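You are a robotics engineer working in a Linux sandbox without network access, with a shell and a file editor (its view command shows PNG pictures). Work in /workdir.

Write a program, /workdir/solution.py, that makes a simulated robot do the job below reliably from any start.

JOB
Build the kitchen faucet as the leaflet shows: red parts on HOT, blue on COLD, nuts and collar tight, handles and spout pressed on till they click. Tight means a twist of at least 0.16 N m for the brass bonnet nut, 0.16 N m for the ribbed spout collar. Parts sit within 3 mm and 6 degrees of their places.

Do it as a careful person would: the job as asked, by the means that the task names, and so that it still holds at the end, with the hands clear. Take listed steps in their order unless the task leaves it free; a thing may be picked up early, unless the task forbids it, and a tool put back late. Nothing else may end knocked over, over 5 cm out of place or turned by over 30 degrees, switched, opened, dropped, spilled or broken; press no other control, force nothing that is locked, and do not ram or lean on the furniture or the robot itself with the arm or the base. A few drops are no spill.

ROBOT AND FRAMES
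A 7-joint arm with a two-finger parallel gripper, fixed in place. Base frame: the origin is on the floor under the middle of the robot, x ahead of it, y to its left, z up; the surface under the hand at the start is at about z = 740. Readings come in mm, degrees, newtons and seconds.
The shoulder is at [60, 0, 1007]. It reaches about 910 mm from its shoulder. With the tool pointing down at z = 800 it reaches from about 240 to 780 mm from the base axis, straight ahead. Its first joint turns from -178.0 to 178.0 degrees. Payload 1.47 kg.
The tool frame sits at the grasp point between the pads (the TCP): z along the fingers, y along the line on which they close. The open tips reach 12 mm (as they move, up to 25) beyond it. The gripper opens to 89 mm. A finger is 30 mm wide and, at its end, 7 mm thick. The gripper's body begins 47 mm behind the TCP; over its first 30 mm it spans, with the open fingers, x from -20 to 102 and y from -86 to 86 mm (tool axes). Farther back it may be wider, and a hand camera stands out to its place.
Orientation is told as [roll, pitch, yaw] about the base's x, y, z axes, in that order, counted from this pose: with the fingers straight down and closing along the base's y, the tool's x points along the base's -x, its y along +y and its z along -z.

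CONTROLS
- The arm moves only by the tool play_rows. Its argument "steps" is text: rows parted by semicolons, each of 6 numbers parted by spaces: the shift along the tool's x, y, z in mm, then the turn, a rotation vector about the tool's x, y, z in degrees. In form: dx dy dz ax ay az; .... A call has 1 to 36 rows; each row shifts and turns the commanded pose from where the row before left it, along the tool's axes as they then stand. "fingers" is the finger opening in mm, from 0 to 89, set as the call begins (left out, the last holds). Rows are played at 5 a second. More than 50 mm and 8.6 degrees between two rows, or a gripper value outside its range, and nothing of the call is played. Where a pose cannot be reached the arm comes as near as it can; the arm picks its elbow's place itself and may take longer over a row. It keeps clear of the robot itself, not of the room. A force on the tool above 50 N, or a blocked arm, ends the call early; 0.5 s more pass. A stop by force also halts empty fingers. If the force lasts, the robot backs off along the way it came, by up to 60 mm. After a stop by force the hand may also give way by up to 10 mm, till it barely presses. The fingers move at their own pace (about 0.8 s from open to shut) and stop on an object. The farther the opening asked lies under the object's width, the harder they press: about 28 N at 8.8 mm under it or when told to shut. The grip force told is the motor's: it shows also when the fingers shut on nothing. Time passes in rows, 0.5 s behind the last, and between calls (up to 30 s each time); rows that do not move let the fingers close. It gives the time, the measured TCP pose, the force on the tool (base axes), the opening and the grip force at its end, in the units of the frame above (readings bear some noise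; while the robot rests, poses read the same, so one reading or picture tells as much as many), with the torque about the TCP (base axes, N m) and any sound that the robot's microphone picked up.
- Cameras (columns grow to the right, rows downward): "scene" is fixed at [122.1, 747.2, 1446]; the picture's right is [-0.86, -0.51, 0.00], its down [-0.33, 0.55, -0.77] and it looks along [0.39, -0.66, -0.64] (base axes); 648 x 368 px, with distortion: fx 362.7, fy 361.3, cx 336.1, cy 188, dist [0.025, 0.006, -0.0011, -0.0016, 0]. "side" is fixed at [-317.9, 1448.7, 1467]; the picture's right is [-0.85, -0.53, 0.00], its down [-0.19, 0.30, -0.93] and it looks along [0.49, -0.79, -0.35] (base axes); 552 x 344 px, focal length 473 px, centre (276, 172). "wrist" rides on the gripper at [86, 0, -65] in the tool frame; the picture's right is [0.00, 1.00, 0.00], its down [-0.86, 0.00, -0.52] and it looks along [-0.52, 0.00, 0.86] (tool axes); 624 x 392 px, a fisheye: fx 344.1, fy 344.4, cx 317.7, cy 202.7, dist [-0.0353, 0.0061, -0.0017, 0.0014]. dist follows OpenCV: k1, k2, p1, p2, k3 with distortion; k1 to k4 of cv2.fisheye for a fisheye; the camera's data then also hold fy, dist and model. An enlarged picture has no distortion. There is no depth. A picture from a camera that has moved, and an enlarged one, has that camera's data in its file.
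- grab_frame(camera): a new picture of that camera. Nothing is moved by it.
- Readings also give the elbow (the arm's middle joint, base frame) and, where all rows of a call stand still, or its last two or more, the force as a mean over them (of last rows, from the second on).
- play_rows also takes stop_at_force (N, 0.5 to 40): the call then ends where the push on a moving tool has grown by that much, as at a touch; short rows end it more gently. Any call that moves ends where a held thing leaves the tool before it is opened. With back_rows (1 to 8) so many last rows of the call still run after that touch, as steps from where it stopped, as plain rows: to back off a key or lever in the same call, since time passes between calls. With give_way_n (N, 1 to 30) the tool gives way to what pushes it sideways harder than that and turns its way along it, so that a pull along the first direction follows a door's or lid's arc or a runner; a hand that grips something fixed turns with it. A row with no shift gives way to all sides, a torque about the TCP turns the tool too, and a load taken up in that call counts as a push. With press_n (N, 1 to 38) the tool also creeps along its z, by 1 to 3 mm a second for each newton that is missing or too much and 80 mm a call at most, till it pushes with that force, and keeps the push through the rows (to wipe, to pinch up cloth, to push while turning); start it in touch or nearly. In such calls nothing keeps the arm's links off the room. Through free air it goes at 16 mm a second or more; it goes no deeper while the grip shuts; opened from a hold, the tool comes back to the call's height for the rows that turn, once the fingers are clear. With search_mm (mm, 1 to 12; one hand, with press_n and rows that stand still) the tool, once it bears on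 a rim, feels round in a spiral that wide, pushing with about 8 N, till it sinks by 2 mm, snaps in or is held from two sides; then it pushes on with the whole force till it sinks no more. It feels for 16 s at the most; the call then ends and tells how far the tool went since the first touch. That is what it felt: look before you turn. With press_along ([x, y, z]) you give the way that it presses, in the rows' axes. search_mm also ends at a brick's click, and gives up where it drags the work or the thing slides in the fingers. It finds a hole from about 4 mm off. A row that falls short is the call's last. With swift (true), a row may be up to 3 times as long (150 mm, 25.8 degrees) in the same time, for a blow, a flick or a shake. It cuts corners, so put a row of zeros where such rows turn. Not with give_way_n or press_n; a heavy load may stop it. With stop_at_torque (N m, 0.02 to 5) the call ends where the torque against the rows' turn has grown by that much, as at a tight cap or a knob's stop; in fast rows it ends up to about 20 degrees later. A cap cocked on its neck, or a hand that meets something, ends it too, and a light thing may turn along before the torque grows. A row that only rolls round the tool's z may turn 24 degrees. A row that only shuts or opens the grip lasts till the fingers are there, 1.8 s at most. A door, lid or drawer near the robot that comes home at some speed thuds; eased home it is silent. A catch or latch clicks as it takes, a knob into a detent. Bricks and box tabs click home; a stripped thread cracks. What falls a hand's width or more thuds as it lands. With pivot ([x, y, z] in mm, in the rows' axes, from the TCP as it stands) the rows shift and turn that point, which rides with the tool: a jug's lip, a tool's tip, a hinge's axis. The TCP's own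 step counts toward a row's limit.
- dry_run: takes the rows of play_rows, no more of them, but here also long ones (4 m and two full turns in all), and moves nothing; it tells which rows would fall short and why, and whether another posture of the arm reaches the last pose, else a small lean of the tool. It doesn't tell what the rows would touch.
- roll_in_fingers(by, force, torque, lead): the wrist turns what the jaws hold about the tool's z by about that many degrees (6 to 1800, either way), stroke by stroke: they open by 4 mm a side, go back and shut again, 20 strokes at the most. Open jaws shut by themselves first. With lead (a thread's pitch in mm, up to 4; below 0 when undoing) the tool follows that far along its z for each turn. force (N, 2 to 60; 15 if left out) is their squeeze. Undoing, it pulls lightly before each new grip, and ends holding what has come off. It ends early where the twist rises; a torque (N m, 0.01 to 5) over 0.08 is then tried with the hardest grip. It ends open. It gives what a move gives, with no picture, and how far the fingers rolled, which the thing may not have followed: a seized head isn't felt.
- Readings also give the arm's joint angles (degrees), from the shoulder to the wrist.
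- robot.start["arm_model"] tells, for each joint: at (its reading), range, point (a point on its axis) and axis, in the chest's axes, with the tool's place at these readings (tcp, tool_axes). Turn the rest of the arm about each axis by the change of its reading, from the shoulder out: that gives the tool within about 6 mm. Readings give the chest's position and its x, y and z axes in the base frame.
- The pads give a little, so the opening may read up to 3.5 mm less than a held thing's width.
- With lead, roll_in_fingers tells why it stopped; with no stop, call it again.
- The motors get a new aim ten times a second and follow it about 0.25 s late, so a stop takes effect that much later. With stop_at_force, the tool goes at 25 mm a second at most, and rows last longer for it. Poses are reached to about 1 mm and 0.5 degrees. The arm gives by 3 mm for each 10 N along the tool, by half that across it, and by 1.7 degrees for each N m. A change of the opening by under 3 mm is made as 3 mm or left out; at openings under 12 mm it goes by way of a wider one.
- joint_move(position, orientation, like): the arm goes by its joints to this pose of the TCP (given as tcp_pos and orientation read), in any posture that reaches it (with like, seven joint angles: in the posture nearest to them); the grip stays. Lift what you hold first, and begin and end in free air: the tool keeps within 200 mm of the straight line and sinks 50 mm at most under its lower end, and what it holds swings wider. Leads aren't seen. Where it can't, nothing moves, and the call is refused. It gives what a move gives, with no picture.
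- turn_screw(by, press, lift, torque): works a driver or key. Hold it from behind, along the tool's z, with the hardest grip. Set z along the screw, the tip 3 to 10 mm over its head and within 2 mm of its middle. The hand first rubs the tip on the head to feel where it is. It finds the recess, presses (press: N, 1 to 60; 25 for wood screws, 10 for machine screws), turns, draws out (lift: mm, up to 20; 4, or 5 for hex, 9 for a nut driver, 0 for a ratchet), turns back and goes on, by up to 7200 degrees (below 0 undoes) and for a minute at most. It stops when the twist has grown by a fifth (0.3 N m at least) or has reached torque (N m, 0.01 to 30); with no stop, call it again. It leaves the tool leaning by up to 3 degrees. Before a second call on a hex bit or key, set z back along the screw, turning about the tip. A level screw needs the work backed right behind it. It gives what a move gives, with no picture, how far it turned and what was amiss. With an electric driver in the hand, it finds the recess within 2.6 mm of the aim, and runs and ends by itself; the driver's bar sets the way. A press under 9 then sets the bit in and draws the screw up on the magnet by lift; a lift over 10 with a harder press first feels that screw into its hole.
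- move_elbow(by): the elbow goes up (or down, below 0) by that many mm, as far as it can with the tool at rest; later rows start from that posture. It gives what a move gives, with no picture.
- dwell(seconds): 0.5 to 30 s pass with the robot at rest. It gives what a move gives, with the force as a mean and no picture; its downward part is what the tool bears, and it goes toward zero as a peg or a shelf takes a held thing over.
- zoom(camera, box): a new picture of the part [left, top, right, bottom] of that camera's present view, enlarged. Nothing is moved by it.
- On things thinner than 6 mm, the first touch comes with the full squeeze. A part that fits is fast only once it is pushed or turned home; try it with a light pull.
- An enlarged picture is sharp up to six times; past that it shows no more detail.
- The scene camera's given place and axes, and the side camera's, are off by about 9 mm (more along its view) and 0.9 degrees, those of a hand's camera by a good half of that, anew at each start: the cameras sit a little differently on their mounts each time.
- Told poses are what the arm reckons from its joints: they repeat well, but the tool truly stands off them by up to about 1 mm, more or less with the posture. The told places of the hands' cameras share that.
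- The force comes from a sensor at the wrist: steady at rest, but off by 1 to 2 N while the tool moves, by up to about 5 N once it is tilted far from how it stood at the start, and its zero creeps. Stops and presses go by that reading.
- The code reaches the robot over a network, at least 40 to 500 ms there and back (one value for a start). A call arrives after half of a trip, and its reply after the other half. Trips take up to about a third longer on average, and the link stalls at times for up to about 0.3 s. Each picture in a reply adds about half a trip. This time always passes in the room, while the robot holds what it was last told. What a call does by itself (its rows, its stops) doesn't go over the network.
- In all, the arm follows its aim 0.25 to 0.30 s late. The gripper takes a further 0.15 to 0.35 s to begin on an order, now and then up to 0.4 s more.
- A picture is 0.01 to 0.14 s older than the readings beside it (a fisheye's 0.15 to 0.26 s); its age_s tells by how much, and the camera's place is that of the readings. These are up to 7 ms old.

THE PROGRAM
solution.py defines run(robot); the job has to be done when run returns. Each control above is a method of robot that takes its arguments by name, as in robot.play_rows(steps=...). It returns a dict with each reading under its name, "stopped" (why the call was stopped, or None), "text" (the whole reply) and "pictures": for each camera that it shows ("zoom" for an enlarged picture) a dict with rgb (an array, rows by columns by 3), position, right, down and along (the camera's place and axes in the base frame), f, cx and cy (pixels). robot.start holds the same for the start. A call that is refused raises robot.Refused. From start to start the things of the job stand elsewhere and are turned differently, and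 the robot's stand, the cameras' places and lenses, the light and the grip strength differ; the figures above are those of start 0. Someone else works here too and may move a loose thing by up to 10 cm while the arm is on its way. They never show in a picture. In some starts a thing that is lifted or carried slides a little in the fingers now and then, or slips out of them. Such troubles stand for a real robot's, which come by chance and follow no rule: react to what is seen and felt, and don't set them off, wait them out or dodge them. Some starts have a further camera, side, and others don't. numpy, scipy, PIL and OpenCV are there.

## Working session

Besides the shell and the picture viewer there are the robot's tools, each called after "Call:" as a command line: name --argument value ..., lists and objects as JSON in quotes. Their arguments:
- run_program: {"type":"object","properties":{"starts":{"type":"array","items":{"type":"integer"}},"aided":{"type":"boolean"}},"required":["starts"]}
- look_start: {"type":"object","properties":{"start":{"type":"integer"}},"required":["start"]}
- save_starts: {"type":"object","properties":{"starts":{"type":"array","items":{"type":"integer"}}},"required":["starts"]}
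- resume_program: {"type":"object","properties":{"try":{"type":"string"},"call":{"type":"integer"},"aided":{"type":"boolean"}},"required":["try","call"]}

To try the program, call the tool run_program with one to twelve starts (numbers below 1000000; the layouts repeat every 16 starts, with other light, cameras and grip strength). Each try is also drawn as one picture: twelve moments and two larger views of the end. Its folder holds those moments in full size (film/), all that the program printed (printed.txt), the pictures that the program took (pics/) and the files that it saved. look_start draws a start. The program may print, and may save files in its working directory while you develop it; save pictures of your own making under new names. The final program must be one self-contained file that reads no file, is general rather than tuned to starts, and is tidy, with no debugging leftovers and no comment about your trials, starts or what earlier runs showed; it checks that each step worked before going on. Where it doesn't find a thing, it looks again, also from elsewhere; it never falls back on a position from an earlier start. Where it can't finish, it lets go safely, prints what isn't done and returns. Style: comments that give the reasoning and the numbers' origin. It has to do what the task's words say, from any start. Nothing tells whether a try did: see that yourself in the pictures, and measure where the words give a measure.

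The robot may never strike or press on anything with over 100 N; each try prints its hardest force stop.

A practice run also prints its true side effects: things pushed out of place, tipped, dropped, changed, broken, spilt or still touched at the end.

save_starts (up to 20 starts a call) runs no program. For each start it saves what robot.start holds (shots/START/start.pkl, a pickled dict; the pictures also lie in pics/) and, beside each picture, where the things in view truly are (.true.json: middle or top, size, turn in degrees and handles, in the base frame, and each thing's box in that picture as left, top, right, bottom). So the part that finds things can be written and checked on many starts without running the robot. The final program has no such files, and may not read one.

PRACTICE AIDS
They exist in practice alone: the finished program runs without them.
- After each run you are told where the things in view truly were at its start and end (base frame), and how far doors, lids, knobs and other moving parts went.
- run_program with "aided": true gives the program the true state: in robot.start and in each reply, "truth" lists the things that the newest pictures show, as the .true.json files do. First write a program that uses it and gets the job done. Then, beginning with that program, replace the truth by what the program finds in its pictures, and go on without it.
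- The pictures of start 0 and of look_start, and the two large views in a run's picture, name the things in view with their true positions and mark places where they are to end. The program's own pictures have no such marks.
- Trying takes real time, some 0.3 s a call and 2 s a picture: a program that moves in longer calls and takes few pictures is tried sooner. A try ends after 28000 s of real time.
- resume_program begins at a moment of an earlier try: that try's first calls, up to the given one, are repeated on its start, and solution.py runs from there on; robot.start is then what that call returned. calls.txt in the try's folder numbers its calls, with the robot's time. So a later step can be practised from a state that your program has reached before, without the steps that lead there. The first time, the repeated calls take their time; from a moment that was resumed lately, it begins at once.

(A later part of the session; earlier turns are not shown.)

```bash
cd /workdir && cat dev/src/60_bench.py
```

```text
# ---------------------------------------------------------------- knowing the bench

LOOSE_KINDS = ('plate', 'cartridge', 'nut', 'collar', 'bell', 'handle')


class Bench:
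    """What stands where, and the looking that finds it out."""

    def __init__(self, robot):
        self.arm = Arm(robot, self.solids)
        self.things = []
        self.level = NOMINAL_BENCH
        self.deck = self.hot_side = None
        self.holder = Thing('holder')
        self.mapped = False

    def blocks(self, without=()):
        held = self.arm.load and self.arm.load[0]
        blocks = [] if self.deck is None else placed(self.deck.frame, NEXT_WORKPLACE)
        return blocks + [b for thing in self.things for b in thing.blocks if thing is not held and thing not in without]

    def solids(self, without=()):
        # Until the tall things are mapped, all is taken to be as tall as the leaflet. After
        # that the bench is set 6 mm low, so that tips meant to be near it do not count as a hit.
        top = self.level + (-6 if self.mapped else SHAPES['leaflet'].height)
        return Solids(self.blocks(without) + [MAST, block((0, 0, top - 500), (3000, 3000, 500))])

    def go_to_see(self, target, distances, cost, blocks=()):
        """Moves the camera to where it sees a point; False if there is no such place."""
        for frame in itertools.islice(self.arm.viewpoints(target, distances, cost, blocks), 3):
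            with contextlib.suppress(Unreachable):
                self.arm.travel(frame, 89)
                return True
        return False

    def look_at(self, thing, frame, margin):
        """An enlarged picture of a thing; of the long plate only the part near the hand."""
        points = carry(frame, thing.shape.skin)
        near = length((points - self.arm.pose[:3, 3])[:, :2]) < 95
        if thing.kind == 'plate' and near.mean() > 0.4 and self.arm.pose[2, 3] < frame[2, 3] + 150:
            points = points[near]
        return self.arm.look(points + lattice((-margin, margin), (-margin, margin))[:, None])

    def find_deck(self):
        """Sweeps round the robot from high up until the deck shows."""
        arm = self.arm
        here = arm.polar(arm.pose)[1]
        arm.straight(pose(arm.from_polar([400, here, 1130, 0, 0, 0])[0, :3, 3], arm.pose[:3, :3]))
        arm.take_posture(arm.kinematics.solve(arm.from_polar([400, here, 1130, 0, 22, 0]))[0][0])
        for reach, pitch, first in ((400, 22, 0), (430, 36, 20), (340, 5, 0)):
            for azimuth in first + np.array([0, 40, -40, 80, -80]):
                arm.travel(arm.from_polar([reach, azimuth, 1130, 0, pitch, 0])[0], 89)
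                score, frame, side = spot_deck(arm.look())
                if score > 0.35 and self.calibrate(frame):
                    self.hot_side = side
                    return
        raise Missing('the deck was not found')

    def calibrate(self, frame):
        """Fits the deck's pose and the camera's mount together, from views turned and tilted against each other."""
        arm, shape, views, whole = self.arm, SHAPES['deck'], [], []
        mount, leeway = np.zeros(6), (20, 20, 20, 0, 0, 5)
        for wanted_heading, wanted_pitch in ((0, 30), (0, 0), (60, 45), (120, 15), (0, 60), (-60, 15), (-120, 0)):
            target = carry(frame, (-20, 0, 15))
            if not self.go_to_see(target, (300, 350, 400), lambda heading, pitch, back:
                                  0.5 * abs(heading - wanted_heading) + abs(pitch - wanted_pitch)):
                continue
            view = arm.look(carry(frame, lattice((-75, 30), (-140, 140), (0, 35))))
            views.append(view)
            # Each view is first matched by itself, since the mount's error may shift it by 15 mm.
            own, _ = search(shape, [view], turned(frame, spread(2, 1)),
                            lattice(spread(16, 2), spread(16, 2), spread(12, 4)), grain=2.5)
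            own, _ = fit(shape, [view], own, (5, 5, 8, 1, 1, 2), reaches=(2.5, 1.5, 1))
            if agreement(shape, [view], own, lattice())[0] < 0.35:
                views.pop()
                if not views:
                    return False
                continue
            view.matched = view.project(carry(own, shape.points))
            frame, mount = join_views(views, frame, mount)
            arm.mount = mount
            if len(views) % 2:
                whole.append(arm.look())
        if len(views) >= 4:
            frame, arm.mount = fit(shape, views, frame, leeway, reaches=(1.2, 0.8), mount=mount)
        if len(views) < 4 or agreement(shape, views, frame, lattice())[0] < 0.4:
            arm.mount = np.zeros(6)
            return False
        shifts = []
        for view in whole:
            view.set_mount(arm.mount)
            own = match(Thing('deck'), frame, [view], (), 5)
            shifts.append(view.project(own[:3, 3]) - view.project(frame[:3, 3]))
        arm.lens_shift = np.median(shifts, 0)
        trace('lens', np.array(shifts).ravel())
        self.deck = Thing('deck', frame)
        self.things = [self.deck]
        self.level = frame[2, 3] - DECK_HEIGHT
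        return True

    def calibrate_closely(self):
        """Refits the deck and the mount from just over the pipes.

        From afar, a fifth of a degree in the arm's reckoning already puts them over 1 mm off.
        Seen with the hand turned different ways, a pipe is found relative to the fingers' axis.
        """
        arm, frame, shape, views = self.arm, self.deck.frame, self.deck.shape, []
        for side, heading, pitch, height in ((1, -120, 0, 45), (1, 0, 0, 35), (1, 120, 0, 45), (0, 90, 0, 90), (0, 0, 30, 40),
                                             (0, 0, -25, 50), (-1, 120, 0, 45), (-1, 0, 0, 35), (-1, -120, 0, 45)):
            top = carry(frame, (0, side * VALVE_SPACING, MIDDLE_TOP))
            axes = tool_axes(bearing(top - arm.kinematics.shoulder) + heading, pitch)
            goal = pose(top - height * axes[:, 2], axes)
            if arm.clearance([goal], 89, self.solids())[0] > 6:
                arm.travel(goal, 89)
                views.append(arm.look(carry(frame, lattice((-60, 20), side * VALVE_SPACING + np.array((-25, 25)), (0, 35)))))
        blocks = self.blocks([self.deck])
        better, _ = search(shape, views, [frame], lattice(spread(4, 0.5), spread(4, 0.5)), blocks)
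        # The deck's height is kept: from straight above, it cannot be told from the camera's.
        better, mount = fit(shape, views, better, (3, 3, 0, 0, 0, 1), blocks, (1.5, 0.9, 0.6, 0.4), mount=arm.mount)
        trace('close calibration', len(views), (better - frame)[:3, 3], mount - arm.mount, mount, agreement(shape, views, better, lattice(), blocks, 0.4))
        if len(views) < 4 or agreement(shape, views, better, lattice(), blocks)[0] < 0.3:
            return
        arm.mount = mount
        for thing in self.things:       # all was seen from afar, with much the same error
            if thing.frame is not None:
                thing.frame = better @ inverse(frame) @ thing.frame

    def tour(self, stations, distances=(390, 440, 500, 560)):
        """Whole pictures of some spots (x, y), each from a given lean and side; all in the deck's frame."""
        views = []
        for x, y, lean, side in stations:
            target = carry(self.deck.frame, (x, y, -DECK_HEIGHT))
            way = self.deck.frame[:3, :3] @ turn('z', side) @ turn('y', lean) @ UP
            if self.go_to_see(target, distances, seen_from(way)):
                views.append(self.arm.look())
        return views

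    def survey(self, parts):
        """Maps the fixtures, then the loose parts."""
        leaflet, holder, spout = Thing('leaflet'), self.holder, next(p for p in parts if p.kind == 'spout')
        self.things += [leaflet, holder] + parts
        views = []
        for stations in TOURS:
            views += self.tour(stations)
            self.identify([thing for thing in (leaflet, holder) if thing.frame is None], views)
            if holder.frame is not None and spout.frame is None:
                self.find_spout(spout, views)
            self.mapped = all(thing.frame is not None for thing in (leaflet, holder, spout))
            self.identify([part for part in parts if part.frame is None and part is not spout], views)
            if not self.lost():
                return
        raise Missing('not found: ' + ', '.join(map(str, self.lost())))

    def lost(self):
        return [thing for thing in self.things if thing.frame is None]

    def loose(self):
        """The parts that stand on the bench at known places."""
        held = self.arm.load and self.arm.load[0]
        return [thing for thing in self.things if thing.kind in LOOSE_KINDS and thing.frame is not None
                and not thing.mounted and thing is not held]

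    def lose(self, thing):
        thing.frame, thing.last_seen, thing.mounted, thing.propped = None, thing.middle, False, False

    def take_stock(self, views, things):
        """Strikes off the map those things whose places the pictures show empty."""
        for thing in things:
            blocks = self.blocks([thing])
            clear = [view for view in views if length(view.eye - thing.middle) < 450 and
                     len(view.edges(thing.shape, thing.frame, blocks)[0]) > 0.6 * len(thing.shape.points)]
            if clear and not thing.fallen and merit(thing, match(thing, thing.frame, clear, blocks, 3), clear, blocks) < 0.7:
                trace('gone', thing)
                self.lose(thing)

    def seek(self):
        """Looks for the things that were moved or dropped: round where they were last, then all over."""
        views = []
        for stations, distances in self.search_plan():
            views += self.tour(stations, distances)
            self.take_stock(views, self.loose())
            for thing in self.lost():
                if thing.kind == 'spout':
                    self.find_spout(thing, views)
            self.identify([thing for thing in self.lost() if thing.kind != 'spout'], views, anyhow=True)
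            if not self.lost():
                return
        # A part that falls may also come to rest on a fixture, or leaning on something.
        for ledge in self.ledges():
            self.identify([thing for thing in self.lost() if thing.kind != 'spout'], views, True, ledge)
        for thing in self.lost():
            if thing.kind in FALLEN:
                self.find_propped(thing, views)
        if self.lost():
            raise Missing('not found: ' + ', '.join(map(str, self.lost())))

    def search_plan(self):
        places = [carry(inverse(self.deck.frame), thing.last_seen)[:2] for thing in self.lost()]
        for x, y in places:
            yield ((x, y, 0, 0), (x, y, 35, 180)), (300, 350, 400, 460)
            yield ((x, y, 30, 90), (x, y, 30, 270)), (300, 350, 400, 460)
        for stations in TOURS:
            yield stations, (390, 440, 500, 560)

    def ledges(self):
        """Frames and half sizes for charts of the holder's strip, the plate on the deck, and the deck."""
        return ((self.holder.frame @ pose((-107, 0, STRIP_HEIGHT)), 105, 50),
                (self.deck.frame @ pose(PLATE_HEIGHT * UP), 55, 155), (self.deck.frame, 90, 185))

    def ground(self, thing, frame):
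        """The level of what a thing in that pose rests on."""
        levels = self.level + np.array([0, STRIP_HEIGHT, DECK_HEIGHT, DECK_HEIGHT + PLATE_HEIGHT])
        return levels[np.abs(levels - carry(frame, thing.shape.skin)[:, 2].min()).argmin()]

    def chart(self, views, ledge=None):
        return Chart(*(ledge or (shifted(self.deck.frame, -DECK_HEIGHT * UP), 360, 540)), views, self.blocks())

    def identify(self, wanted, views, anyhow=False, ledge=None):
        """Gives each wanted thing the best match in the pictures that no other thing explains.

        Where no match is good enough, the likely ones get a close look.
        anyhow: the things may have fallen over, which only a close look can tell.
        """
        if not views:
            return
        chart, blocks, matches = self.chart(views, ledge), self.blocks(), []
        for thing in {str(thing): thing for thing in wanted}.values():
            toppled = anyhow and thing.kind in FALLEN
            for rank, frame in enumerate(self.candidates(thing, chart, toppled)):
                if toppled or not self.taken(thing, frame):
                    frame = match(thing, frame, views, blocks, 40 if thing.kind == 'leaflet' else 4)
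                    score = merit(thing, frame, views, blocks)
                    if toppled:
                        score = min(0.8 + 0.05 * (score - rank) if thing.colour else score, 0.99)
                    matches.append((score, str(thing), frame))
            if toppled and not thing.colour and not ledge:
                matches += [(0.98 - length(frame[:2, 3] - thing.last_seen[:2]) / 1000, str(thing), frame)
                            for frame in self.unexplained(chart)]
        for score, name, frame in sorted(matches, key=lambda item: -item[0]):
            thing = next((thing for thing in wanted if str(thing) == name and thing.frame is None), None)
            if thing is None or score < 0.6 or self.gap_to(frame) < 0:
                continue
            if score < 1 and thing.kind in LOOSE_KINDS:
                frame, score = self.check_closely(thing, frame, anyhow and thing.kind in FALLEN)
            if score > 1 and not self.taken(thing, frame, 8 if anyhow else 2):     # a falling part may push another aside
                thing.frame = frame

    def gap_to(self, frame):
        """From a place on the bench to the nearest known thing."""
        return Solids(self.blocks()).distance(carry(frame, [8 * UP]))[0]

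    def unexplained(self, chart):
        """Rough frames of what stands out on the bench and is not on the map."""
        ends = np.array([BENCH_FRONT, BENCH_END]) + 10
        return [frame for frame in chart.by_contrast()
                if self.gap_to(frame) > 12 and ((inverse(self.deck.frame) @ frame)[:2, 3] > ends).all()]

    def close_views(self, thing, frame, margin, toppled):
        """Enlarged pictures. From above, the two ends of a part on its side look alike, so that is seen from two sides."""
        middle, views = carry(frame, thing.shape.middle), []
        sides = bearing(self.arm.kinematics.shoulder - middle) + np.array([45, -45])
        for way in [turn('z', side) @ turn('y', 35) @ UP for side in sides] if toppled else [UP]:
            if self.go_to_see(middle, (300, 350, 400, 460), seen_from(way), self.blocks()):
                views.append(self.look_at(thing, frame, margin))
        return views

    def find_propped(self, thing, views):
        """Tries the likely places nearest to where it was last. Among so many poses, the match has to be a clear one."""
        chart, blocks = self.chart(views), self.blocks()
        places = self.candidates(thing, chart, True) + ([] if thing.colour else self.unexplained(chart))
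        places.sort(key=lambda place: length(place[:2, 3] - thing.last_seen[:2]))
        for place in [place for place in places if self.gap_to(place) > -5][:4]:
            close = self.close_views(thing, place, 32, True)
            if len(close) == 2:
                frame = match_propped(thing, place, close, blocks)
                trace('propped', thing, close[-1].number, frame[:2, 3], round(lean_of(frame)), round(merit(thing, frame, close, blocks), 2))
                if merit(thing, frame, close, blocks) > 1.3 and not self.taken(thing, frame, 8):
                    thing.frame, thing.propped = frame, True
                    return

    def check_closely(self, thing, frame, toppled):
        """Matches a thing in enlarged pictures. Returns its pose and the match's merit."""
        reach = 16 if toppled or thing.colour else 6
        views = self.close_views(thing, frame, 2 * reach, toppled)
        if not views:
            return frame, 0.0
        frame, score = self.match_loose(thing, frame, views, reach, toppled)
        trace('checked', thing, views[-1].number, frame[:2, 3], round(lean_of(frame)), round(score, 2))
        return frame, score

    def match_loose(self, thing, frame, views, reach, toppled):
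        """A loose thing's pose near a rough one, standing or else toppled, and the match's merit."""
        blocks, lying = self.blocks([thing]), rest_of(frame) == LYING
        place = upright(*carry(frame, thing.shape.middle)[:2], self.ground(thing, frame), bearing(frame[:3, 2]) if lying else 0)
        frames = [match(thing, frame if rest_of(frame) == STANDING or thing.propped else place, views, blocks, reach)]
        if toppled:
            frames += match_fallen(thing, place, views, blocks, reach, spread(24, 6) if lying else range(0, 360, 6))
        scores = [agreement(thing.shape, views, frame, lattice(), blocks, 0.5)[0] for frame in frames]
        trace('   rests', np.array(scores))
        if toppled and thing.shape.mouth:       # either way up it shows much the same edges, but for the rim of its bore
            scores[-1] *= 0.75 + 0.5 * agreement(thing.shape.mouth, views, frames[-1], lattice(), blocks, 0.5)[0]
        frame = frames[int(np.argmax(scores)) if toppled and max(scores) > LEAST_TOPPLED[thing.kind] else 0]
        return frame, merit(thing, frame, views, blocks)

    def candidates(self, thing, chart, toppled):
        if thing.colour:        # its paint is about 34 mm up when it stands, and 14 when it lies
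            return chart.by_colour(thing.colour, 24 if toppled else 34, 5)
        if thing.kind == 'leaflet':     # it faces the worker, as the deck's labels do
            behind = inverse(self.deck.frame)
            return [frame for frame in chart.by_edges(thing.shape, 30, spread(40, 1.25)) if (behind @ frame)[0, 3] > 0][:8]
        if thing.kind == 'holder':      # it is screwed to the bench, square to the deck
            return chart.by_edges(thing.shape, 4, (0, 90, 180, 270))
        return chart.by_edges(thing.shape, 5)

    def taken(self, thing, frame, depth=2.0):
        """Whether a known thing is in that place, or would be cut into so deep."""
        gaps = Solids(self.blocks([thing])).distance(carry(frame, np.vstack([thing.shape.middle, thing.shape.skin])))
        return gaps[0] < 0 or gaps.min() < -depth

    def find_spout(self, spout, views):
        """It stands in the holder's hole, free to swivel, and leans toward its mouth."""
        blocks = self.blocks([self.holder])
        frames = [frame @ pose(axes=turn('y', 2)) for frame in turned(self.holder.frame, np.arange(0, 360, 2))]
        frame, _ = search(spout.shape, views, frames, lattice(), blocks, 2.5)
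        frame, _ = fit(spout.shape, views, frame, (0.5, 0.5, 0, 0.3, 0.3, 4), blocks, (3, 2, 1))
        if merit(spout, frame, views, blocks) > 1:
            spout.frame = frame


def join_views(views, frame, mount):
    """The deck's pose and the mount that best explain where each view shows the deck."""
    points = SHAPES['deck'].points

    def misses(values):
        now = carry(frame @ upright(*values[:4]), points[::8])
        for view in views:
            view.set_mount(values[4:])
        return np.concatenate([values[4:] / MOUNT_LEEWAY] + [(view.project(now) - view.matched[::8]).ravel() for view in views])

    values = least_squares(misses, np.r_[np.zeros(4), mount], loss='soft_l1', f_scale=2).x
    misses(values)
    return frame @ upright(*values[:4]), values[4:]


# Stations for Bench.tour. The first tour looks down all round the deck and under its front
# edge; the others are for what that one missed, from other places and sides.
TOURS = (((-140, 280, 0, 0), (-80, 0, 30, 180), (-140, -280, 0, 0), (130, -330, 0, 0), (130, 0, 0, 0), (130, 300, 0, 0)),
         ((0, 250, 30, 120), (-80, 100, 40, 150), (-80, -100, 40, 210), (0, -220, 30, 240), (100, -100, 20, 270), (100, 100, 20, 90)),
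         ((250, 420, 15, 180), (-220, 420, 0, 0), (-230, 0, 0, 0), (-220, -420, 0, 0), (250, -420, 15, 180), (0, 0, 55, 180)))
```

```bash
cd /workdir && cat dev/src/80_hand.py
```

```text
# ---------------------------------------------------------------- taking and setting down

SAFE_HEIGHT = 80.0      # over the bench; the tallest loose part is 62 mm high
SPOUT_LIFT = 75.0       # its spigot is 37 mm long
SQUEEZE = 12.0          # mm under a thing's width; 8.8 already give the full 28 N

# Heights of a part's foot over the deck, in mm, as felt and seen:
#   clear: above all that is already on its pipe        entry: its close fit begins
#   taken: a light push gets it this low only if it has entered
#   rest: it stays there when pushed on with `force`    home: finished
# yaws: how it may be turned against the deck.
Fitting = collections.namedtuple('Fitting', 'clear entry taken rest home force yaws')
ANY_YAW = range(0, 360, 30)
FITTINGS = {'plate': Fitting(36, 36, 3, -0.5, 0, 3, (90, 270)),
            'cartridge': Fitting(34, 34, 31.3, 7, 7, 26, ANY_YAW),
            'nut': Fitting(70, 44, 35.5, 29, 24.3, 6, ANY_YAW),
            'collar': Fitting(36, 36, 20, 16.3, 11.5, 6, ANY_YAW),
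            'bell': Fitting(70, 46, 14, 11.3, 11.3, 6, ANY_YAW),
            'handle': Fitting(70, 70, 58, 52.2, 50.9, 6, range(0, 360, 90)),
            'spout': Fitting(45, 45, 18, 9.2, 8.3, 6, (180,))}
IN_HOLDER = Fitting(36, 36, 15, 0, 0, 3, (-90, 0, 90, 180))     # the same for the spout in its holder, over the bench

# Where a part is tried next if it does not go in: x and y in mm, yaw in degrees.
# The closest fit, a nut on its cartridge, has 0.7 mm of play.
TRIES = [(0, 0, 0)] + [(*(radius * turn('z', angle)[:2, 0]), 0.3 * (-1) ** index)
                       for radius, angles in ((0.9, (0, 180, 90, 270)), (1.7, (45, 225, 135, 315)), (2.1, (0, 180, 90, 270)))
                       for index, angle in enumerate(angles)]


class Hand(Bench):
    """Takes things up, sets them down and makes room for that."""

    def __init__(self, robot):
        super().__init__(robot)
        self.grip = None        # the one used last
        self.reserved = []      # blocks over parts of the bench that are to stay free
        self.failed = []        # tool poses of grips that did not work

    @contextlib.contextmanager
    def trying(self, tool):
        try:
            yield
        except Trouble:
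            self.failed.append(tool)
            raise

    def choose_grip(self, thing, seats=(), without=()):
        """The cheapest grip that has room where the thing stands and at one of the seats; else None."""
        arm, solids, best = self.arm, self.solids([thing, *without]), (np.inf, None)
        grips = grips_for(thing.kind)
        if thing.fallen:
            grips = righting_grips(thing.kind, rest_of(thing.frame)) + rough_grips(thing, self.ground(thing, thing.frame))
        for grip in sorted(grips, key=lambda grip: grip.cost):
            if grip.cost >= best[0]:
                break
            tool = thing.frame @ grip.hold
            room = arm.room([tool], grip.opening, solids)[0]
            if room < 1.5 or lowest_point(tool, grip.width) < self.level + 1:
                continue
            room = min(room, arm.room([tool], grip.width, solids)[0])
            cost = grip.cost + arm.strain(tool) + 0.03 * abs(arm.polar(tool)[3])
            cost += 40 * sum(max(apart(tool, failed)) < 22 for failed in self.failed)
            if cost + 6 * max(0, 6 - room) >= best[0] or not arm.kinematics.solve([tool])[1][0]:
                continue
            room = min(room, self.way_out(thing, grip, solids))
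            cost += 6 * max(0, 6 - room)
            if room > 1.5 and cost < best[0]:
                eye = carry(shifted(tool, grip.reach * grip.way), CAMERA_PLACE)
                cost += 20 * solids.hide(carry(thing.frame, thing.shape.points), eye).mean()
                cost += 0 if grip.rough else min(self.seat_costs(grip.hold, grip.opening, seats, solids), default=0)
                if cost < best[0]:
                    best = cost, grip
        trace('grip', thing, round(best[0], 1), best[1] and (best[1].pitch, best[1].width, best[1].opening, round(best[1].cost)))
        return best[1]

    def way_out(self, thing, grip, solids):
        """Picks the straight way between the grip and free air. Returns the room along it."""
        arm, tool, best = self.arm, thing.frame @ grip.hold, -np.inf
        if thing.kind == 'spout':
            # It leaves its hole along its stem. From aside, the hand has to come in under its bend.
            lift = SPOUT_LIFT * thing.frame[:3, 2]
            grip.way, grip.reach = (unit(lift), SPOUT_LIFT) if grip.pitch < 45 else (-tool[:3, 2], 60.0)
            frames = [shifted(tool, share * grip.reach * grip.way) for share in np.linspace(0, 1, 5)]
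            room = arm.clearance(frames + [shifted(tool, lift)], grip.opening, solids).min()
            return room if grip.pitch < 45 else min(room, arm.room(frames, grip.opening, Solids(thing.blocks)).min())
        # The way may lean along the pads: with the hand, or a little against it, out from under an edge.
        pitch = arm.polar(tool)[4]
        back = unit(tool[:3, 0] * (1, 1, 0)) * (1 if pitch < -1 else -1)
        for lean in np.radians(sorted({0, round(abs(pitch)), 25, 45}) + [10, -10]):
            way = math.cos(lean) * UP + math.sin(lean) * back
            frames = [shifted(tool, share * SAFE_HEIGHT / way[2] * way) for share in np.linspace(0, 1, 9)]
            # The thing may stand in touch with something, but must not be drawn into it.
            gaps = [solids.distance(carry(frame @ inverse(grip.hold), thing.shape.skin)).min() for frame in frames]
            room = min(arm.clearance(frames, grip.opening, solids).min(), min(gaps[1:]) + max(0, 3 - gaps[0]))
            if room > best + 0.5:
                best, grip.way, grip.reach = room, way, SAFE_HEIGHT / way[2]
            if room > 5:
                break
        return best

    def seat_cost(self, hold, opening, seat, solids, least=1.0):
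        """What it costs to bring a thing down onto a seat with this hold; inf if that leaves not even the least room."""
        arm, tool = self.arm, seat @ hold
        if abs(tool[2, 1]) > 0.45 or tool[2, 2] > 0.1:      # one finger would lie under it, or both point upward
            return np.inf
        room = arm.room([tool], opening, solids)[0]
        if room > least and arm.strain(tool) < 15 and lowest_point(tool, opening - 8) > self.level + 1:
            room = min(room, arm.clearance([shifted(tool, z * UP) for z in (0, 30, 75)], opening, solids).min())
            if room > least:
                return arm.strain(tool) + 0.05 * abs(arm.polar(tool)[3]) + 3 * max(0, 4 - room)
        return np.inf

    def seat_costs(self, hold, opening, seats, solids):
        """The same for several seats; those on which it stands up are much preferred."""
        least = min(map(lean_of, seats), default=0)
        return [self.seat_cost(hold, opening, seat, solids) + 3 * (lean_of(seat) - least) for seat in seats]

    def best_seat(self, seats):
        """The seat that suits the thing as it is held now."""
        costs = self.seat_costs(inverse(self.arm.load[1]), self.grip.opening, seats, self.solids())
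        if np.isinf(min(costs, default=np.inf)):
            raise Unreachable(f'no room to set the {self.arm.load[0]} down')
        return seats[int(np.argmin(costs))]

    def still_there(self, thing):
        """Refits a thing in a close picture. It may have been moved since it was seen."""
        if thing.frame[2, 3] > self.level + DECK_HEIGHT - 5:
            return True                 # up on the deck, where as a rule its pipe keeps it in place
        view, blocks = self.look_at(thing, thing.frame, 8), self.blocks([thing])
        if len(view.edges(thing.shape, thing.frame, blocks)[0]) < 0.3 * len(thing.shape.points):
            trace('hidden', thing)
            return True                 # hidden from here; the grip will tell
        if thing.kind == 'spout':
            frame = match_spout(thing.frame, [view], blocks)
            score = merit(thing, frame, [view], blocks)
        else:
            frame, score = self.match_loose(thing, thing.frame, [view], 5, thing.kind in FALLEN)
        trace('close', thing, view.number, round(score, 2), (inverse(thing.frame) @ frame)[:3, 3], round(apart(thing.frame, frame)[1], 1))
        if score > 0.8:
            thing.frame = frame
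        return score > 0.8

    def approach(self, thing, choose):
        """Goes over the thing, and makes sure that it and its neighbours are where the map has them."""
        arm = self.arm
        for _ in range(6):
            grip, expected = choose(), thing.frame
            if grip is None:
                raise Unreachable(f'no grip for the {thing}')
            self.way_out(thing, grip, self.solids([thing]))
            with self.trying(thing.frame @ grip.hold):
                arm.travel(shifted(thing.frame @ grip.hold, grip.reach * grip.way), grip.opening)
            near = [other for other in self.loose() if other is not thing and length(other.middle - thing.middle) < 200]
            if near:
                self.take_stock([arm.look()], near)
            if not self.still_there(thing):
                self.lose(thing)
            if self.lost():
                self.seek()
            elif np.all(np.array(apart(expected, thing.frame)) < (2, 5)):
                return grip
        raise Trouble(f'the {thing} does not keep its place')

    def reach_in(self, thing, grip):
        """From over the thing down into the grip's pose, stopping at any touch.

        Someone may move the thing at the last moment, and a light part tips over before a touch
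        is felt. So it is looked at once more, just before the tips pass its top.
        """
        arm, tool = self.arm, thing.frame @ grip.hold
        free = shifted(tool, grip.reach * grip.way)
        arm.settle(free, within=1.0)
        over = (carry(thing.frame, thing.shape.skin)[:, 2].max() + 5 - lowest_point(tool, grip.opening)) / max(grip.way[2], 0.1)
        if over < grip.reach and not thing.mounted:
            expected, leeway = thing.frame, max(3, (grip.opening - grip.width) / 4)
            if arm.straight(shifted(tool, over * grip.way), stop_at_force=LIGHT_TOUCH) or not self.still_there(thing) \
                    or np.any(np.array(apart(thing.frame, expected)) > (leeway, 8)):
                arm.straight(free)
                raise Trouble(f'the {thing} is not where it was')
            tool = shifted(tool, (thing.frame - expected)[:3, 3])
        if arm.straight(tool, stop_at_force=LIGHT_TOUCH) and apart(arm.pose, tool)[0] > 3:
            arm.straight(free)
            raise Trouble(f'the hand met something on its way to the {thing}')
        arm.settle(tool, within=0.8)

    def grasp(self, thing, grip):
        """From over the thing, reaches in and shuts the fingers on it."""
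        arm = self.arm
        self.reach_in(thing, grip)
        least = 8 if grip.rough else grip.width      # 8: a cartridge's stem
        arm.fingers(max(0, least - SQUEEZE))
        gap = arm.gap
        if not least - 4.5 < gap < grip.width + 3:
            arm.fingers(grip.opening)
            arm.straight(shifted(arm.pose, grip.reach * grip.way))
            if not thing.mounted:
                self.lose(thing)
            raise Trouble(f'the fingers stopped at {gap} mm, which is not the {thing}')
        # The pads have drawn it to their middle.
        planned, hold = inverse(grip.hold), inverse(arm.pose) @ thing.frame
        arm.load = thing, pose((hold[0, 3], planned[1, 3], hold[2, 3]), planned[:3, :3])
        self.grip, thing.propped = grip, False

    def take(self, thing, seats=()):
        """Lifts a thing into free air with a grip that suits one of the seats."""
        arm = self.arm
        grip = self.approach(thing, lambda: self.choose_grip(thing, seats))
        with self.trying(thing.frame @ grip.hold):
            self.grasp(thing, grip)
        start, tare = arm.pose, arm.force
        free = shifted(start, SPOUT_LIFT * thing.frame[:3, 2] if thing.kind == 'spout' else grip.reach * grip.way)
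        for _ in range(6):
            if not arm.straight(free, stop_at_force=10):
                break
            # A jolt in the fingers ends a lift too. A side load pries the spout fast in its hole; it is eased.
            load = arm.force - tare
            trace('lift stopped', load)
            if length(load) > 25:
                break
            ease = 0.25 * load * (1, 1, 0) * (length(load[:2]) > 2)
            arm.straight(shifted(arm.pose, ease))
            free = shifted(free, ease)
        stuck = apart(arm.pose, free)[0] > 10
        # What has slid far may hang by little. It is put back and taken anew, if the hand has room for that.
        slid = not stuck and self.measure_load() > 8 and thing.kind != 'spout'
        back = thing.frame @ inverse(arm.load[1])
        if stuck or slid and arm.clearance([back], grip.opening, self.solids())[0] > 0:
            arm.straight(shifted(back, 4 * UP), stop_at_force=LIGHT_TOUCH)
            arm.push(arm.pose, 3, arm.pose[2, 3] - 8)
            self.let_go(thing.frame)
            raise Trouble(f'the {thing} ' + ('did not come up' if stuck else 'slid in the fingers'))

    def measure_load(self):
        """Fits the held thing's pose in the fingers, where it may have slid. Returns how far it had."""
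        arm = self.arm
        thing, hold = arm.load
        if self.grip.rough:
            return 0.0
        view, blocks = self.look_at(thing, arm.pose @ hold, 10), self.blocks()
        was = view.tool @ hold
        frame = match_held(thing, was, view, blocks)
        trace_hold(thing, view, frame, was, merit(thing, frame, [view], blocks))
        if merit(thing, frame, [view], blocks) < 0.6:
            return 0.0                  # glare or the like; the touch will tell
        arm.load = thing, inverse(view.tool) @ frame
        ends = lattice(spread(100, 100) if thing.kind == 'plate' else (0,), (0,), (0, thing.shape.height))
        return length(carry(frame, ends) - carry(was, ends)).max()

    def hold_at(self, frame):
        """Brings the held thing's foot exactly to a pose near by."""
        arm = self.arm
        thing, hold = arm.load
        ends = lattice((-VALVE_SPACING, VALVE_SPACING) if thing.kind == 'plate' else (0,))
        arm.straight(frame @ inverse(hold), stop_at_force=LIGHT_TOUCH)
        arm.settle(frame @ inverse(hold), carry(hold, ends))

    def bring_over(self, seats, rise):
        """Carries the held thing to `rise` over the best of the seats, and returns that seat."""
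        arm = self.arm
        seat = self.best_seat(seats)
        arm.travel(shifted(seat, (rise + 15) * UP) @ inverse(arm.load[1]))
        for _ in range(4):
            if self.measure_load() > 2.5:
                seat = self.best_seat([seat] if len(seats) == 1 else seats)
                arm.travel(shifted(seat, (rise + 15) * UP) @ inverse(arm.load[1]))
            else:
                break
        self.hold_at(shifted(seat, rise * UP))
        return seat

    def feel_in(self, seats, fitting):
        """Lowers the held thing onto the best of the seats, feeling round for where it enters. Returns its pose."""
        arm = self.arm
        seat = self.bring_over(seats, fitting.clear + 5 - fitting.rest)
        ground = seat[2, 3] - fitting.rest
        for count, (x, y, yaw) in enumerate(TRIES):
            if count % 2:
                self.measure_load()
            self.hold_at(seat @ upright(x, y, fitting.entry + 2.5 - fitting.rest, yaw))
            line, hold = arm.pose, arm.load[1]
            floor = line[2, 3] - (line @ hold)[2, 3] + seat[2, 3] - 5
            trace_line(self, arm.load[0])
            foot = (arm.push(line, min(fitting.force, 8), floor - 5) @ hold)[2, 3] - ground
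            trace('foot', arm.load[0], count, round(foot, 1))
            if foot < fitting.taken:
                break
            arm.straight(line)
        if not fitting.rest - 9 < foot < fitting.taken:     # far under its rest, it has missed the pipe
            arm.straight(shifted(line, (fitting.clear + 20 - fitting.entry) * UP))
            raise Trouble('it does not go on')
        if fitting.force > 8:
            foot = (arm.push(line, fitting.force, floor) @ hold)[2, 3] - ground
            trace('pushed', arm.load[0], round(foot, 1))
        return shifted(seat, max(0, foot - fitting.rest) * UP)

    def let_go(self, frame, rise=SAFE_HEIGHT):
        """Opens and backs away; the thing is then taken to be at `frame`."""
        arm = self.arm
        arm.load[0].frame, arm.load = frame, None
        arm.fingers(self.grip.opening)
        arm.withdraw(rise)

    def roomy_places(self, thing, most):
        """Points on the bench with much room round them, the best first."""
        grid = lattice(np.arange(BENCH_FRONT + 40, 130, 15), np.arange(BENCH_END + 60, 380, 15))
        points = carry(self.deck.frame, grid - DECK_HEIGHT * UP)
        solids = Solids(self.blocks([thing]) + self.reserved)
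        # The hand is wider higher up, so tall things count from farther off.
        room = np.min([solids.each(points + z * UP).min(0) - extra for z, extra in ((10, 0), (70, 35), (130, 60))], 0)
        reach = length((points - self.arm.kinematics.shoulder)[:, :2])
        # The hand reaches the bench best at about 490 mm; leaning far, as it does to right a part, hardly elsewhere.
        awkward = np.maximum(0, np.abs(reach - 490) - (60 if thing.fallen else 140))
        worth = np.minimum(room, 65) - 0.3 * awkward - 0.02 * length(points - self.arm.pose[:3, 3])
        # A part that falls bounces or rolls some 50 mm, so the bench's edges are shunned.
        worth -= 0.5 * np.maximum(0, 85 - np.minimum(grid[:, 0] - BENCH_FRONT, grid[:, 1] - BENCH_END))
        places = []
        for index in np.argsort(-worth):
            if room[index] > 35 and len(places) < most and all(length(points[index] - place) > 60 for place in places):
                places.append(points[index])
        return places

    def free_spots(self, thing):
        """Seats on the bench for a thing that is to be put aside or set upright. The spout stands only in its holder."""
        if thing.kind == 'spout':
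            return turned(self.holder.frame, IN_HOLDER.yaws)
        places, yaws = self.roomy_places(thing, 8), (90, 270) if thing.kind == 'plate' else range(0, 360, 45)
        seats = [upright(*place, yaw_of(self.deck.frame) + yaw) for place in places[:3] for yaw in yaws]
        if not thing.fallen:
            return seats
        as_it_lies = inverse(upright(*thing.middle[:2], self.ground(thing, thing.frame), bearing(thing.frame[:3, 2]))) @ thing.frame
        if self.arm.load and self.grip.rough:
            return [seat @ as_it_lies for seat in seats]
        # A fallen part may have to be carried off as it lies, or laid on its side, before it can be turned up.
        rests = [as_it_lies]
        if rest_of(thing.frame) == UPSIDE_DOWN:
            side = turn('y', 90) @ turn('z', thing.shape.period / 2)
            rests.insert(0, pose(-(thing.shape.skin @ side[2]).min() * UP, side))
        onward = seats
        for rest in rests:
            onward = self.halts(thing, [upright(*place, yaw) @ rest for place in places for yaw in range(0, 360, 30)], onward)
            seats = seats + onward
        return seats

    def halts(self, thing, frames, onward):
        """The first few of these poses of a fallen part from which one grip takes it to one of the onward seats."""
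        solids = self.solids([thing])

        def suits(grip, seats):
            return any(self.seat_cost(grip.hold, grip.opening, seat, solids, 6) < np.inf for seat in seats)

        leads_on = functools.cache(lambda grip: suits(grip, onward))
        good = (frame for frame in frames
                if any(suits(grip, [frame]) and leads_on(grip) for grip in righting_grips(thing.kind, rest_of(frame))))
        spins = range(0, 360, int(thing.shape.period) or 30) if rest_of(thing.frame) == UPSIDE_DOWN else (0,)
        return [seat for frame in itertools.islice(good, 8) for seat in turned(frame, spins)]

    def set_down(self):
        """Stands the held thing on a free spot of the bench."""
        arm, thing = self.arm, self.arm.load[0]
        if thing.kind == 'spout':
            return self.let_go(self.feel_in(self.free_spots(thing), IN_HOLDER))
        rise = 20 if self.grip.rough else 8
        seat = self.bring_over(self.free_spots(thing), rise)
        arm.push(arm.pose, 3, arm.pose[2, 3] - rise - 8)
        self.let_go(seat)
        if self.grip.rough:
            self.lose(thing)

    def lay_down(self):
        """The last resort: lowers the held thing onto a roomy place just as it hangs, and lets go at the touch."""
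        arm, (thing, hold) = self.arm, self.arm.load
        frame = arm.pose @ hold
        lowest = min(carry(frame, thing.shape.skin)[:, 2].min(), lowest_point(arm.pose, arm.gap))
        for place in self.roomy_places(thing, 8):
            over = shifted(arm.pose, place - (*carry(frame, thing.shape.middle)[:2], lowest - 40))
            with contextlib.suppress(Unreachable):
                arm.travel(over)
                arm.push(over, 3, over[2, 3] - 40)
                self.let_go(arm.pose @ hold)
                return self.lose(thing)
        raise Unreachable(f'no room to lay the {thing} down')

    def move_aside(self, thing):
        trace('moving aside', thing)
        self.take(thing, self.free_spots(thing))
        self.set_down()
        if self.lost():
            self.seek()

    def make_room(self, thing, seats):
        """Sees to it that the thing can be taken with a grip that suits the seats."""
        for _ in range(6):
            if not thing.fallen and self.choose_grip(thing, seats):
                return
            if thing.kind == 'plate':
                self.draw_out(thing, seats)
                continue
            # Either it is first stood somewhere else, or up to three neighbours are.
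            goals = ([] if thing.fallen else seats) + ([] if thing.kind == 'spout' else self.free_spots(thing))
            near = sorted((other for other in self.loose() if other is not thing),
                          key=lambda other: length(other.middle - thing.middle))[:3]
            groups = (group for count in range(4) for group in itertools.combinations(near, count))
            group = next((group for group in groups if self.choose_grip(thing, goals, group)), None)
            if group is None:
                break
            self.move_aside(next((other for other in group if self.choose_grip(other)), thing))
        self.lose(thing)        # a fresh look may show it otherwise
        raise Trouble(f'there is no room to take the {thing}')

    # A plate that lies close along the deck leaves no room for the far finger. It is
    # drawn out first, with a corner of the shut fingertips hooked into its middle hole.

    def choose_hook(self, plate, shift, without=()):
        """The hook with the most room all along the drag, or None; and that room."""
        arm, solids, best = self.arm, self.solids([plate, *without]), (1.5, None)
        for heading, pitch in itertools.product(spread(45, 15), (30, 40, 50)):
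            hook = hook_for(yaw_of(self.deck.frame) - yaw_of(plate.frame) + heading, pitch)
            frames = [shifted(plate.frame @ hook.hold, share * shift) for share in np.linspace(0, 1, 5)]
            frames += [shifted(frames[-1], 40 * UP)]
            if arm.room(frames, 0, solids).min() > best[0]:
                room = min(8, arm.clearance(frames, 0, solids).min(), self.way_out(plate, hook, solids) + 2)
                room -= 0.02 * (abs(heading) + pitch - 30) + 0.1 * max(map(arm.strain, frames))
                best = max(best, (room, hook), key=lambda item: item[0])
        return best[1]

    def plan_drag(self, plate, seats):
        """The shift that frees the plate and disturbs the fewest parts, and those parts."""
        start, others = plate.frame, [thing for thing in self.loose() if thing is not plate]
        fixed, plans = self.solids([plate] + others), []
        outline_now = carry(start, plate.shape.skin) + 3 * UP
        for x, y in itertools.product(range(-10, -131, -10), spread(80, 20)):
            shift = self.deck.frame[:3, :3] @ (x, y, 0)
            if carry(inverse(self.deck.frame), start[:3, 3] + shift)[0] < BENCH_FRONT + 45:
                continue
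            swept = np.vstack([outline_now + share * shift for share in np.linspace(0, 1, 8)[1:]])

            def in_the_way(solids):
                return solids.distance(swept).min() < min(6, solids.distance(outline_now).min() - 0.5)

            if not in_the_way(fixed):
                hit = [thing for thing in others if in_the_way(Solids(thing.blocks))]
                plans.append((length(shift) + 200 * len(hit), shift, hit))
        try:
            for spare in (0, 1, 2):     # so many more of the nearest parts may have to make room for the hand
                for _, shift, hit in sorted(plans, key=lambda plan: plan[0]):
                    # The plate lags behind the hook by the play in its hole.
                    plate.frame = shifted(start, shift - 12 * unit(shift))
                    rest = sorted((thing for thing in others if thing not in hit), key=lambda thing: length(thing.middle - plate.middle))
                    hit = hit + rest[:spare]
                    if self.choose_grip(plate, seats, hit):
                        plate.frame = start
                        if self.choose_hook(plate, shift, hit):
                            return shift, hit
        finally:
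            plate.frame = start
        raise Trouble('the plate cannot be drawn out')

    def draw_out(self, plate, seats):
        arm = self.arm
        shift, in_the_way = self.plan_drag(plate, seats)
        trace('drag', shift, [str(t) for t in in_the_way])
        self.reserved = [b for share in (0, 0.5, 1) for b in placed(shifted(plate.frame, share * shift), plate.shape.blocks)]
        for thing in in_the_way:
            self.move_aside(thing)
        self.reserved, planned_from = [], plate.frame
        hook = self.approach(plate, lambda: self.choose_hook(plate, shift))
        if in_the_way and self.plan_drag(plate, seats)[1] or apart(planned_from, plate.frame)[0] > 5:
            return                      # things stand otherwise by now; it is planned anew
        self.reach_in(plate, hook)
        before = arm.pose
        arm.straight(shifted(before, shift), step=5, stop_at_force=10)
        went = (arm.pose - before)[:3, 3] * (1, 1, 0)
        arm.straight(shifted(arm.pose, -2 * unit(went)))
        plate.frame = shifted(plate.frame, went - min(6, length(went)) * unit(went))
        arm.straight(shifted(arm.pose, 20 * unit(UP - arm.pose[:3, 2])))
        arm.withdraw(SAFE_HEIGHT)
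        views, blocks = [arm.look()], self.blocks([plate])
        frame, _ = search(plate.shape, views, turned(plate.frame, spread(20, 1)), lattice(spread(8, 2), spread(8, 2)), blocks, 2)
        frame = match(plate, frame, views, blocks)
        trace('dragged', round(merit(plate, frame, views, blocks), 2), (frame - plate.frame)[:3, 3], apart(frame, plate.frame))
        if merit(plate, frame, views, blocks) > 0.8:
            plate.frame = frame
        else:
            self.lose(plate)
            self.seek()
```

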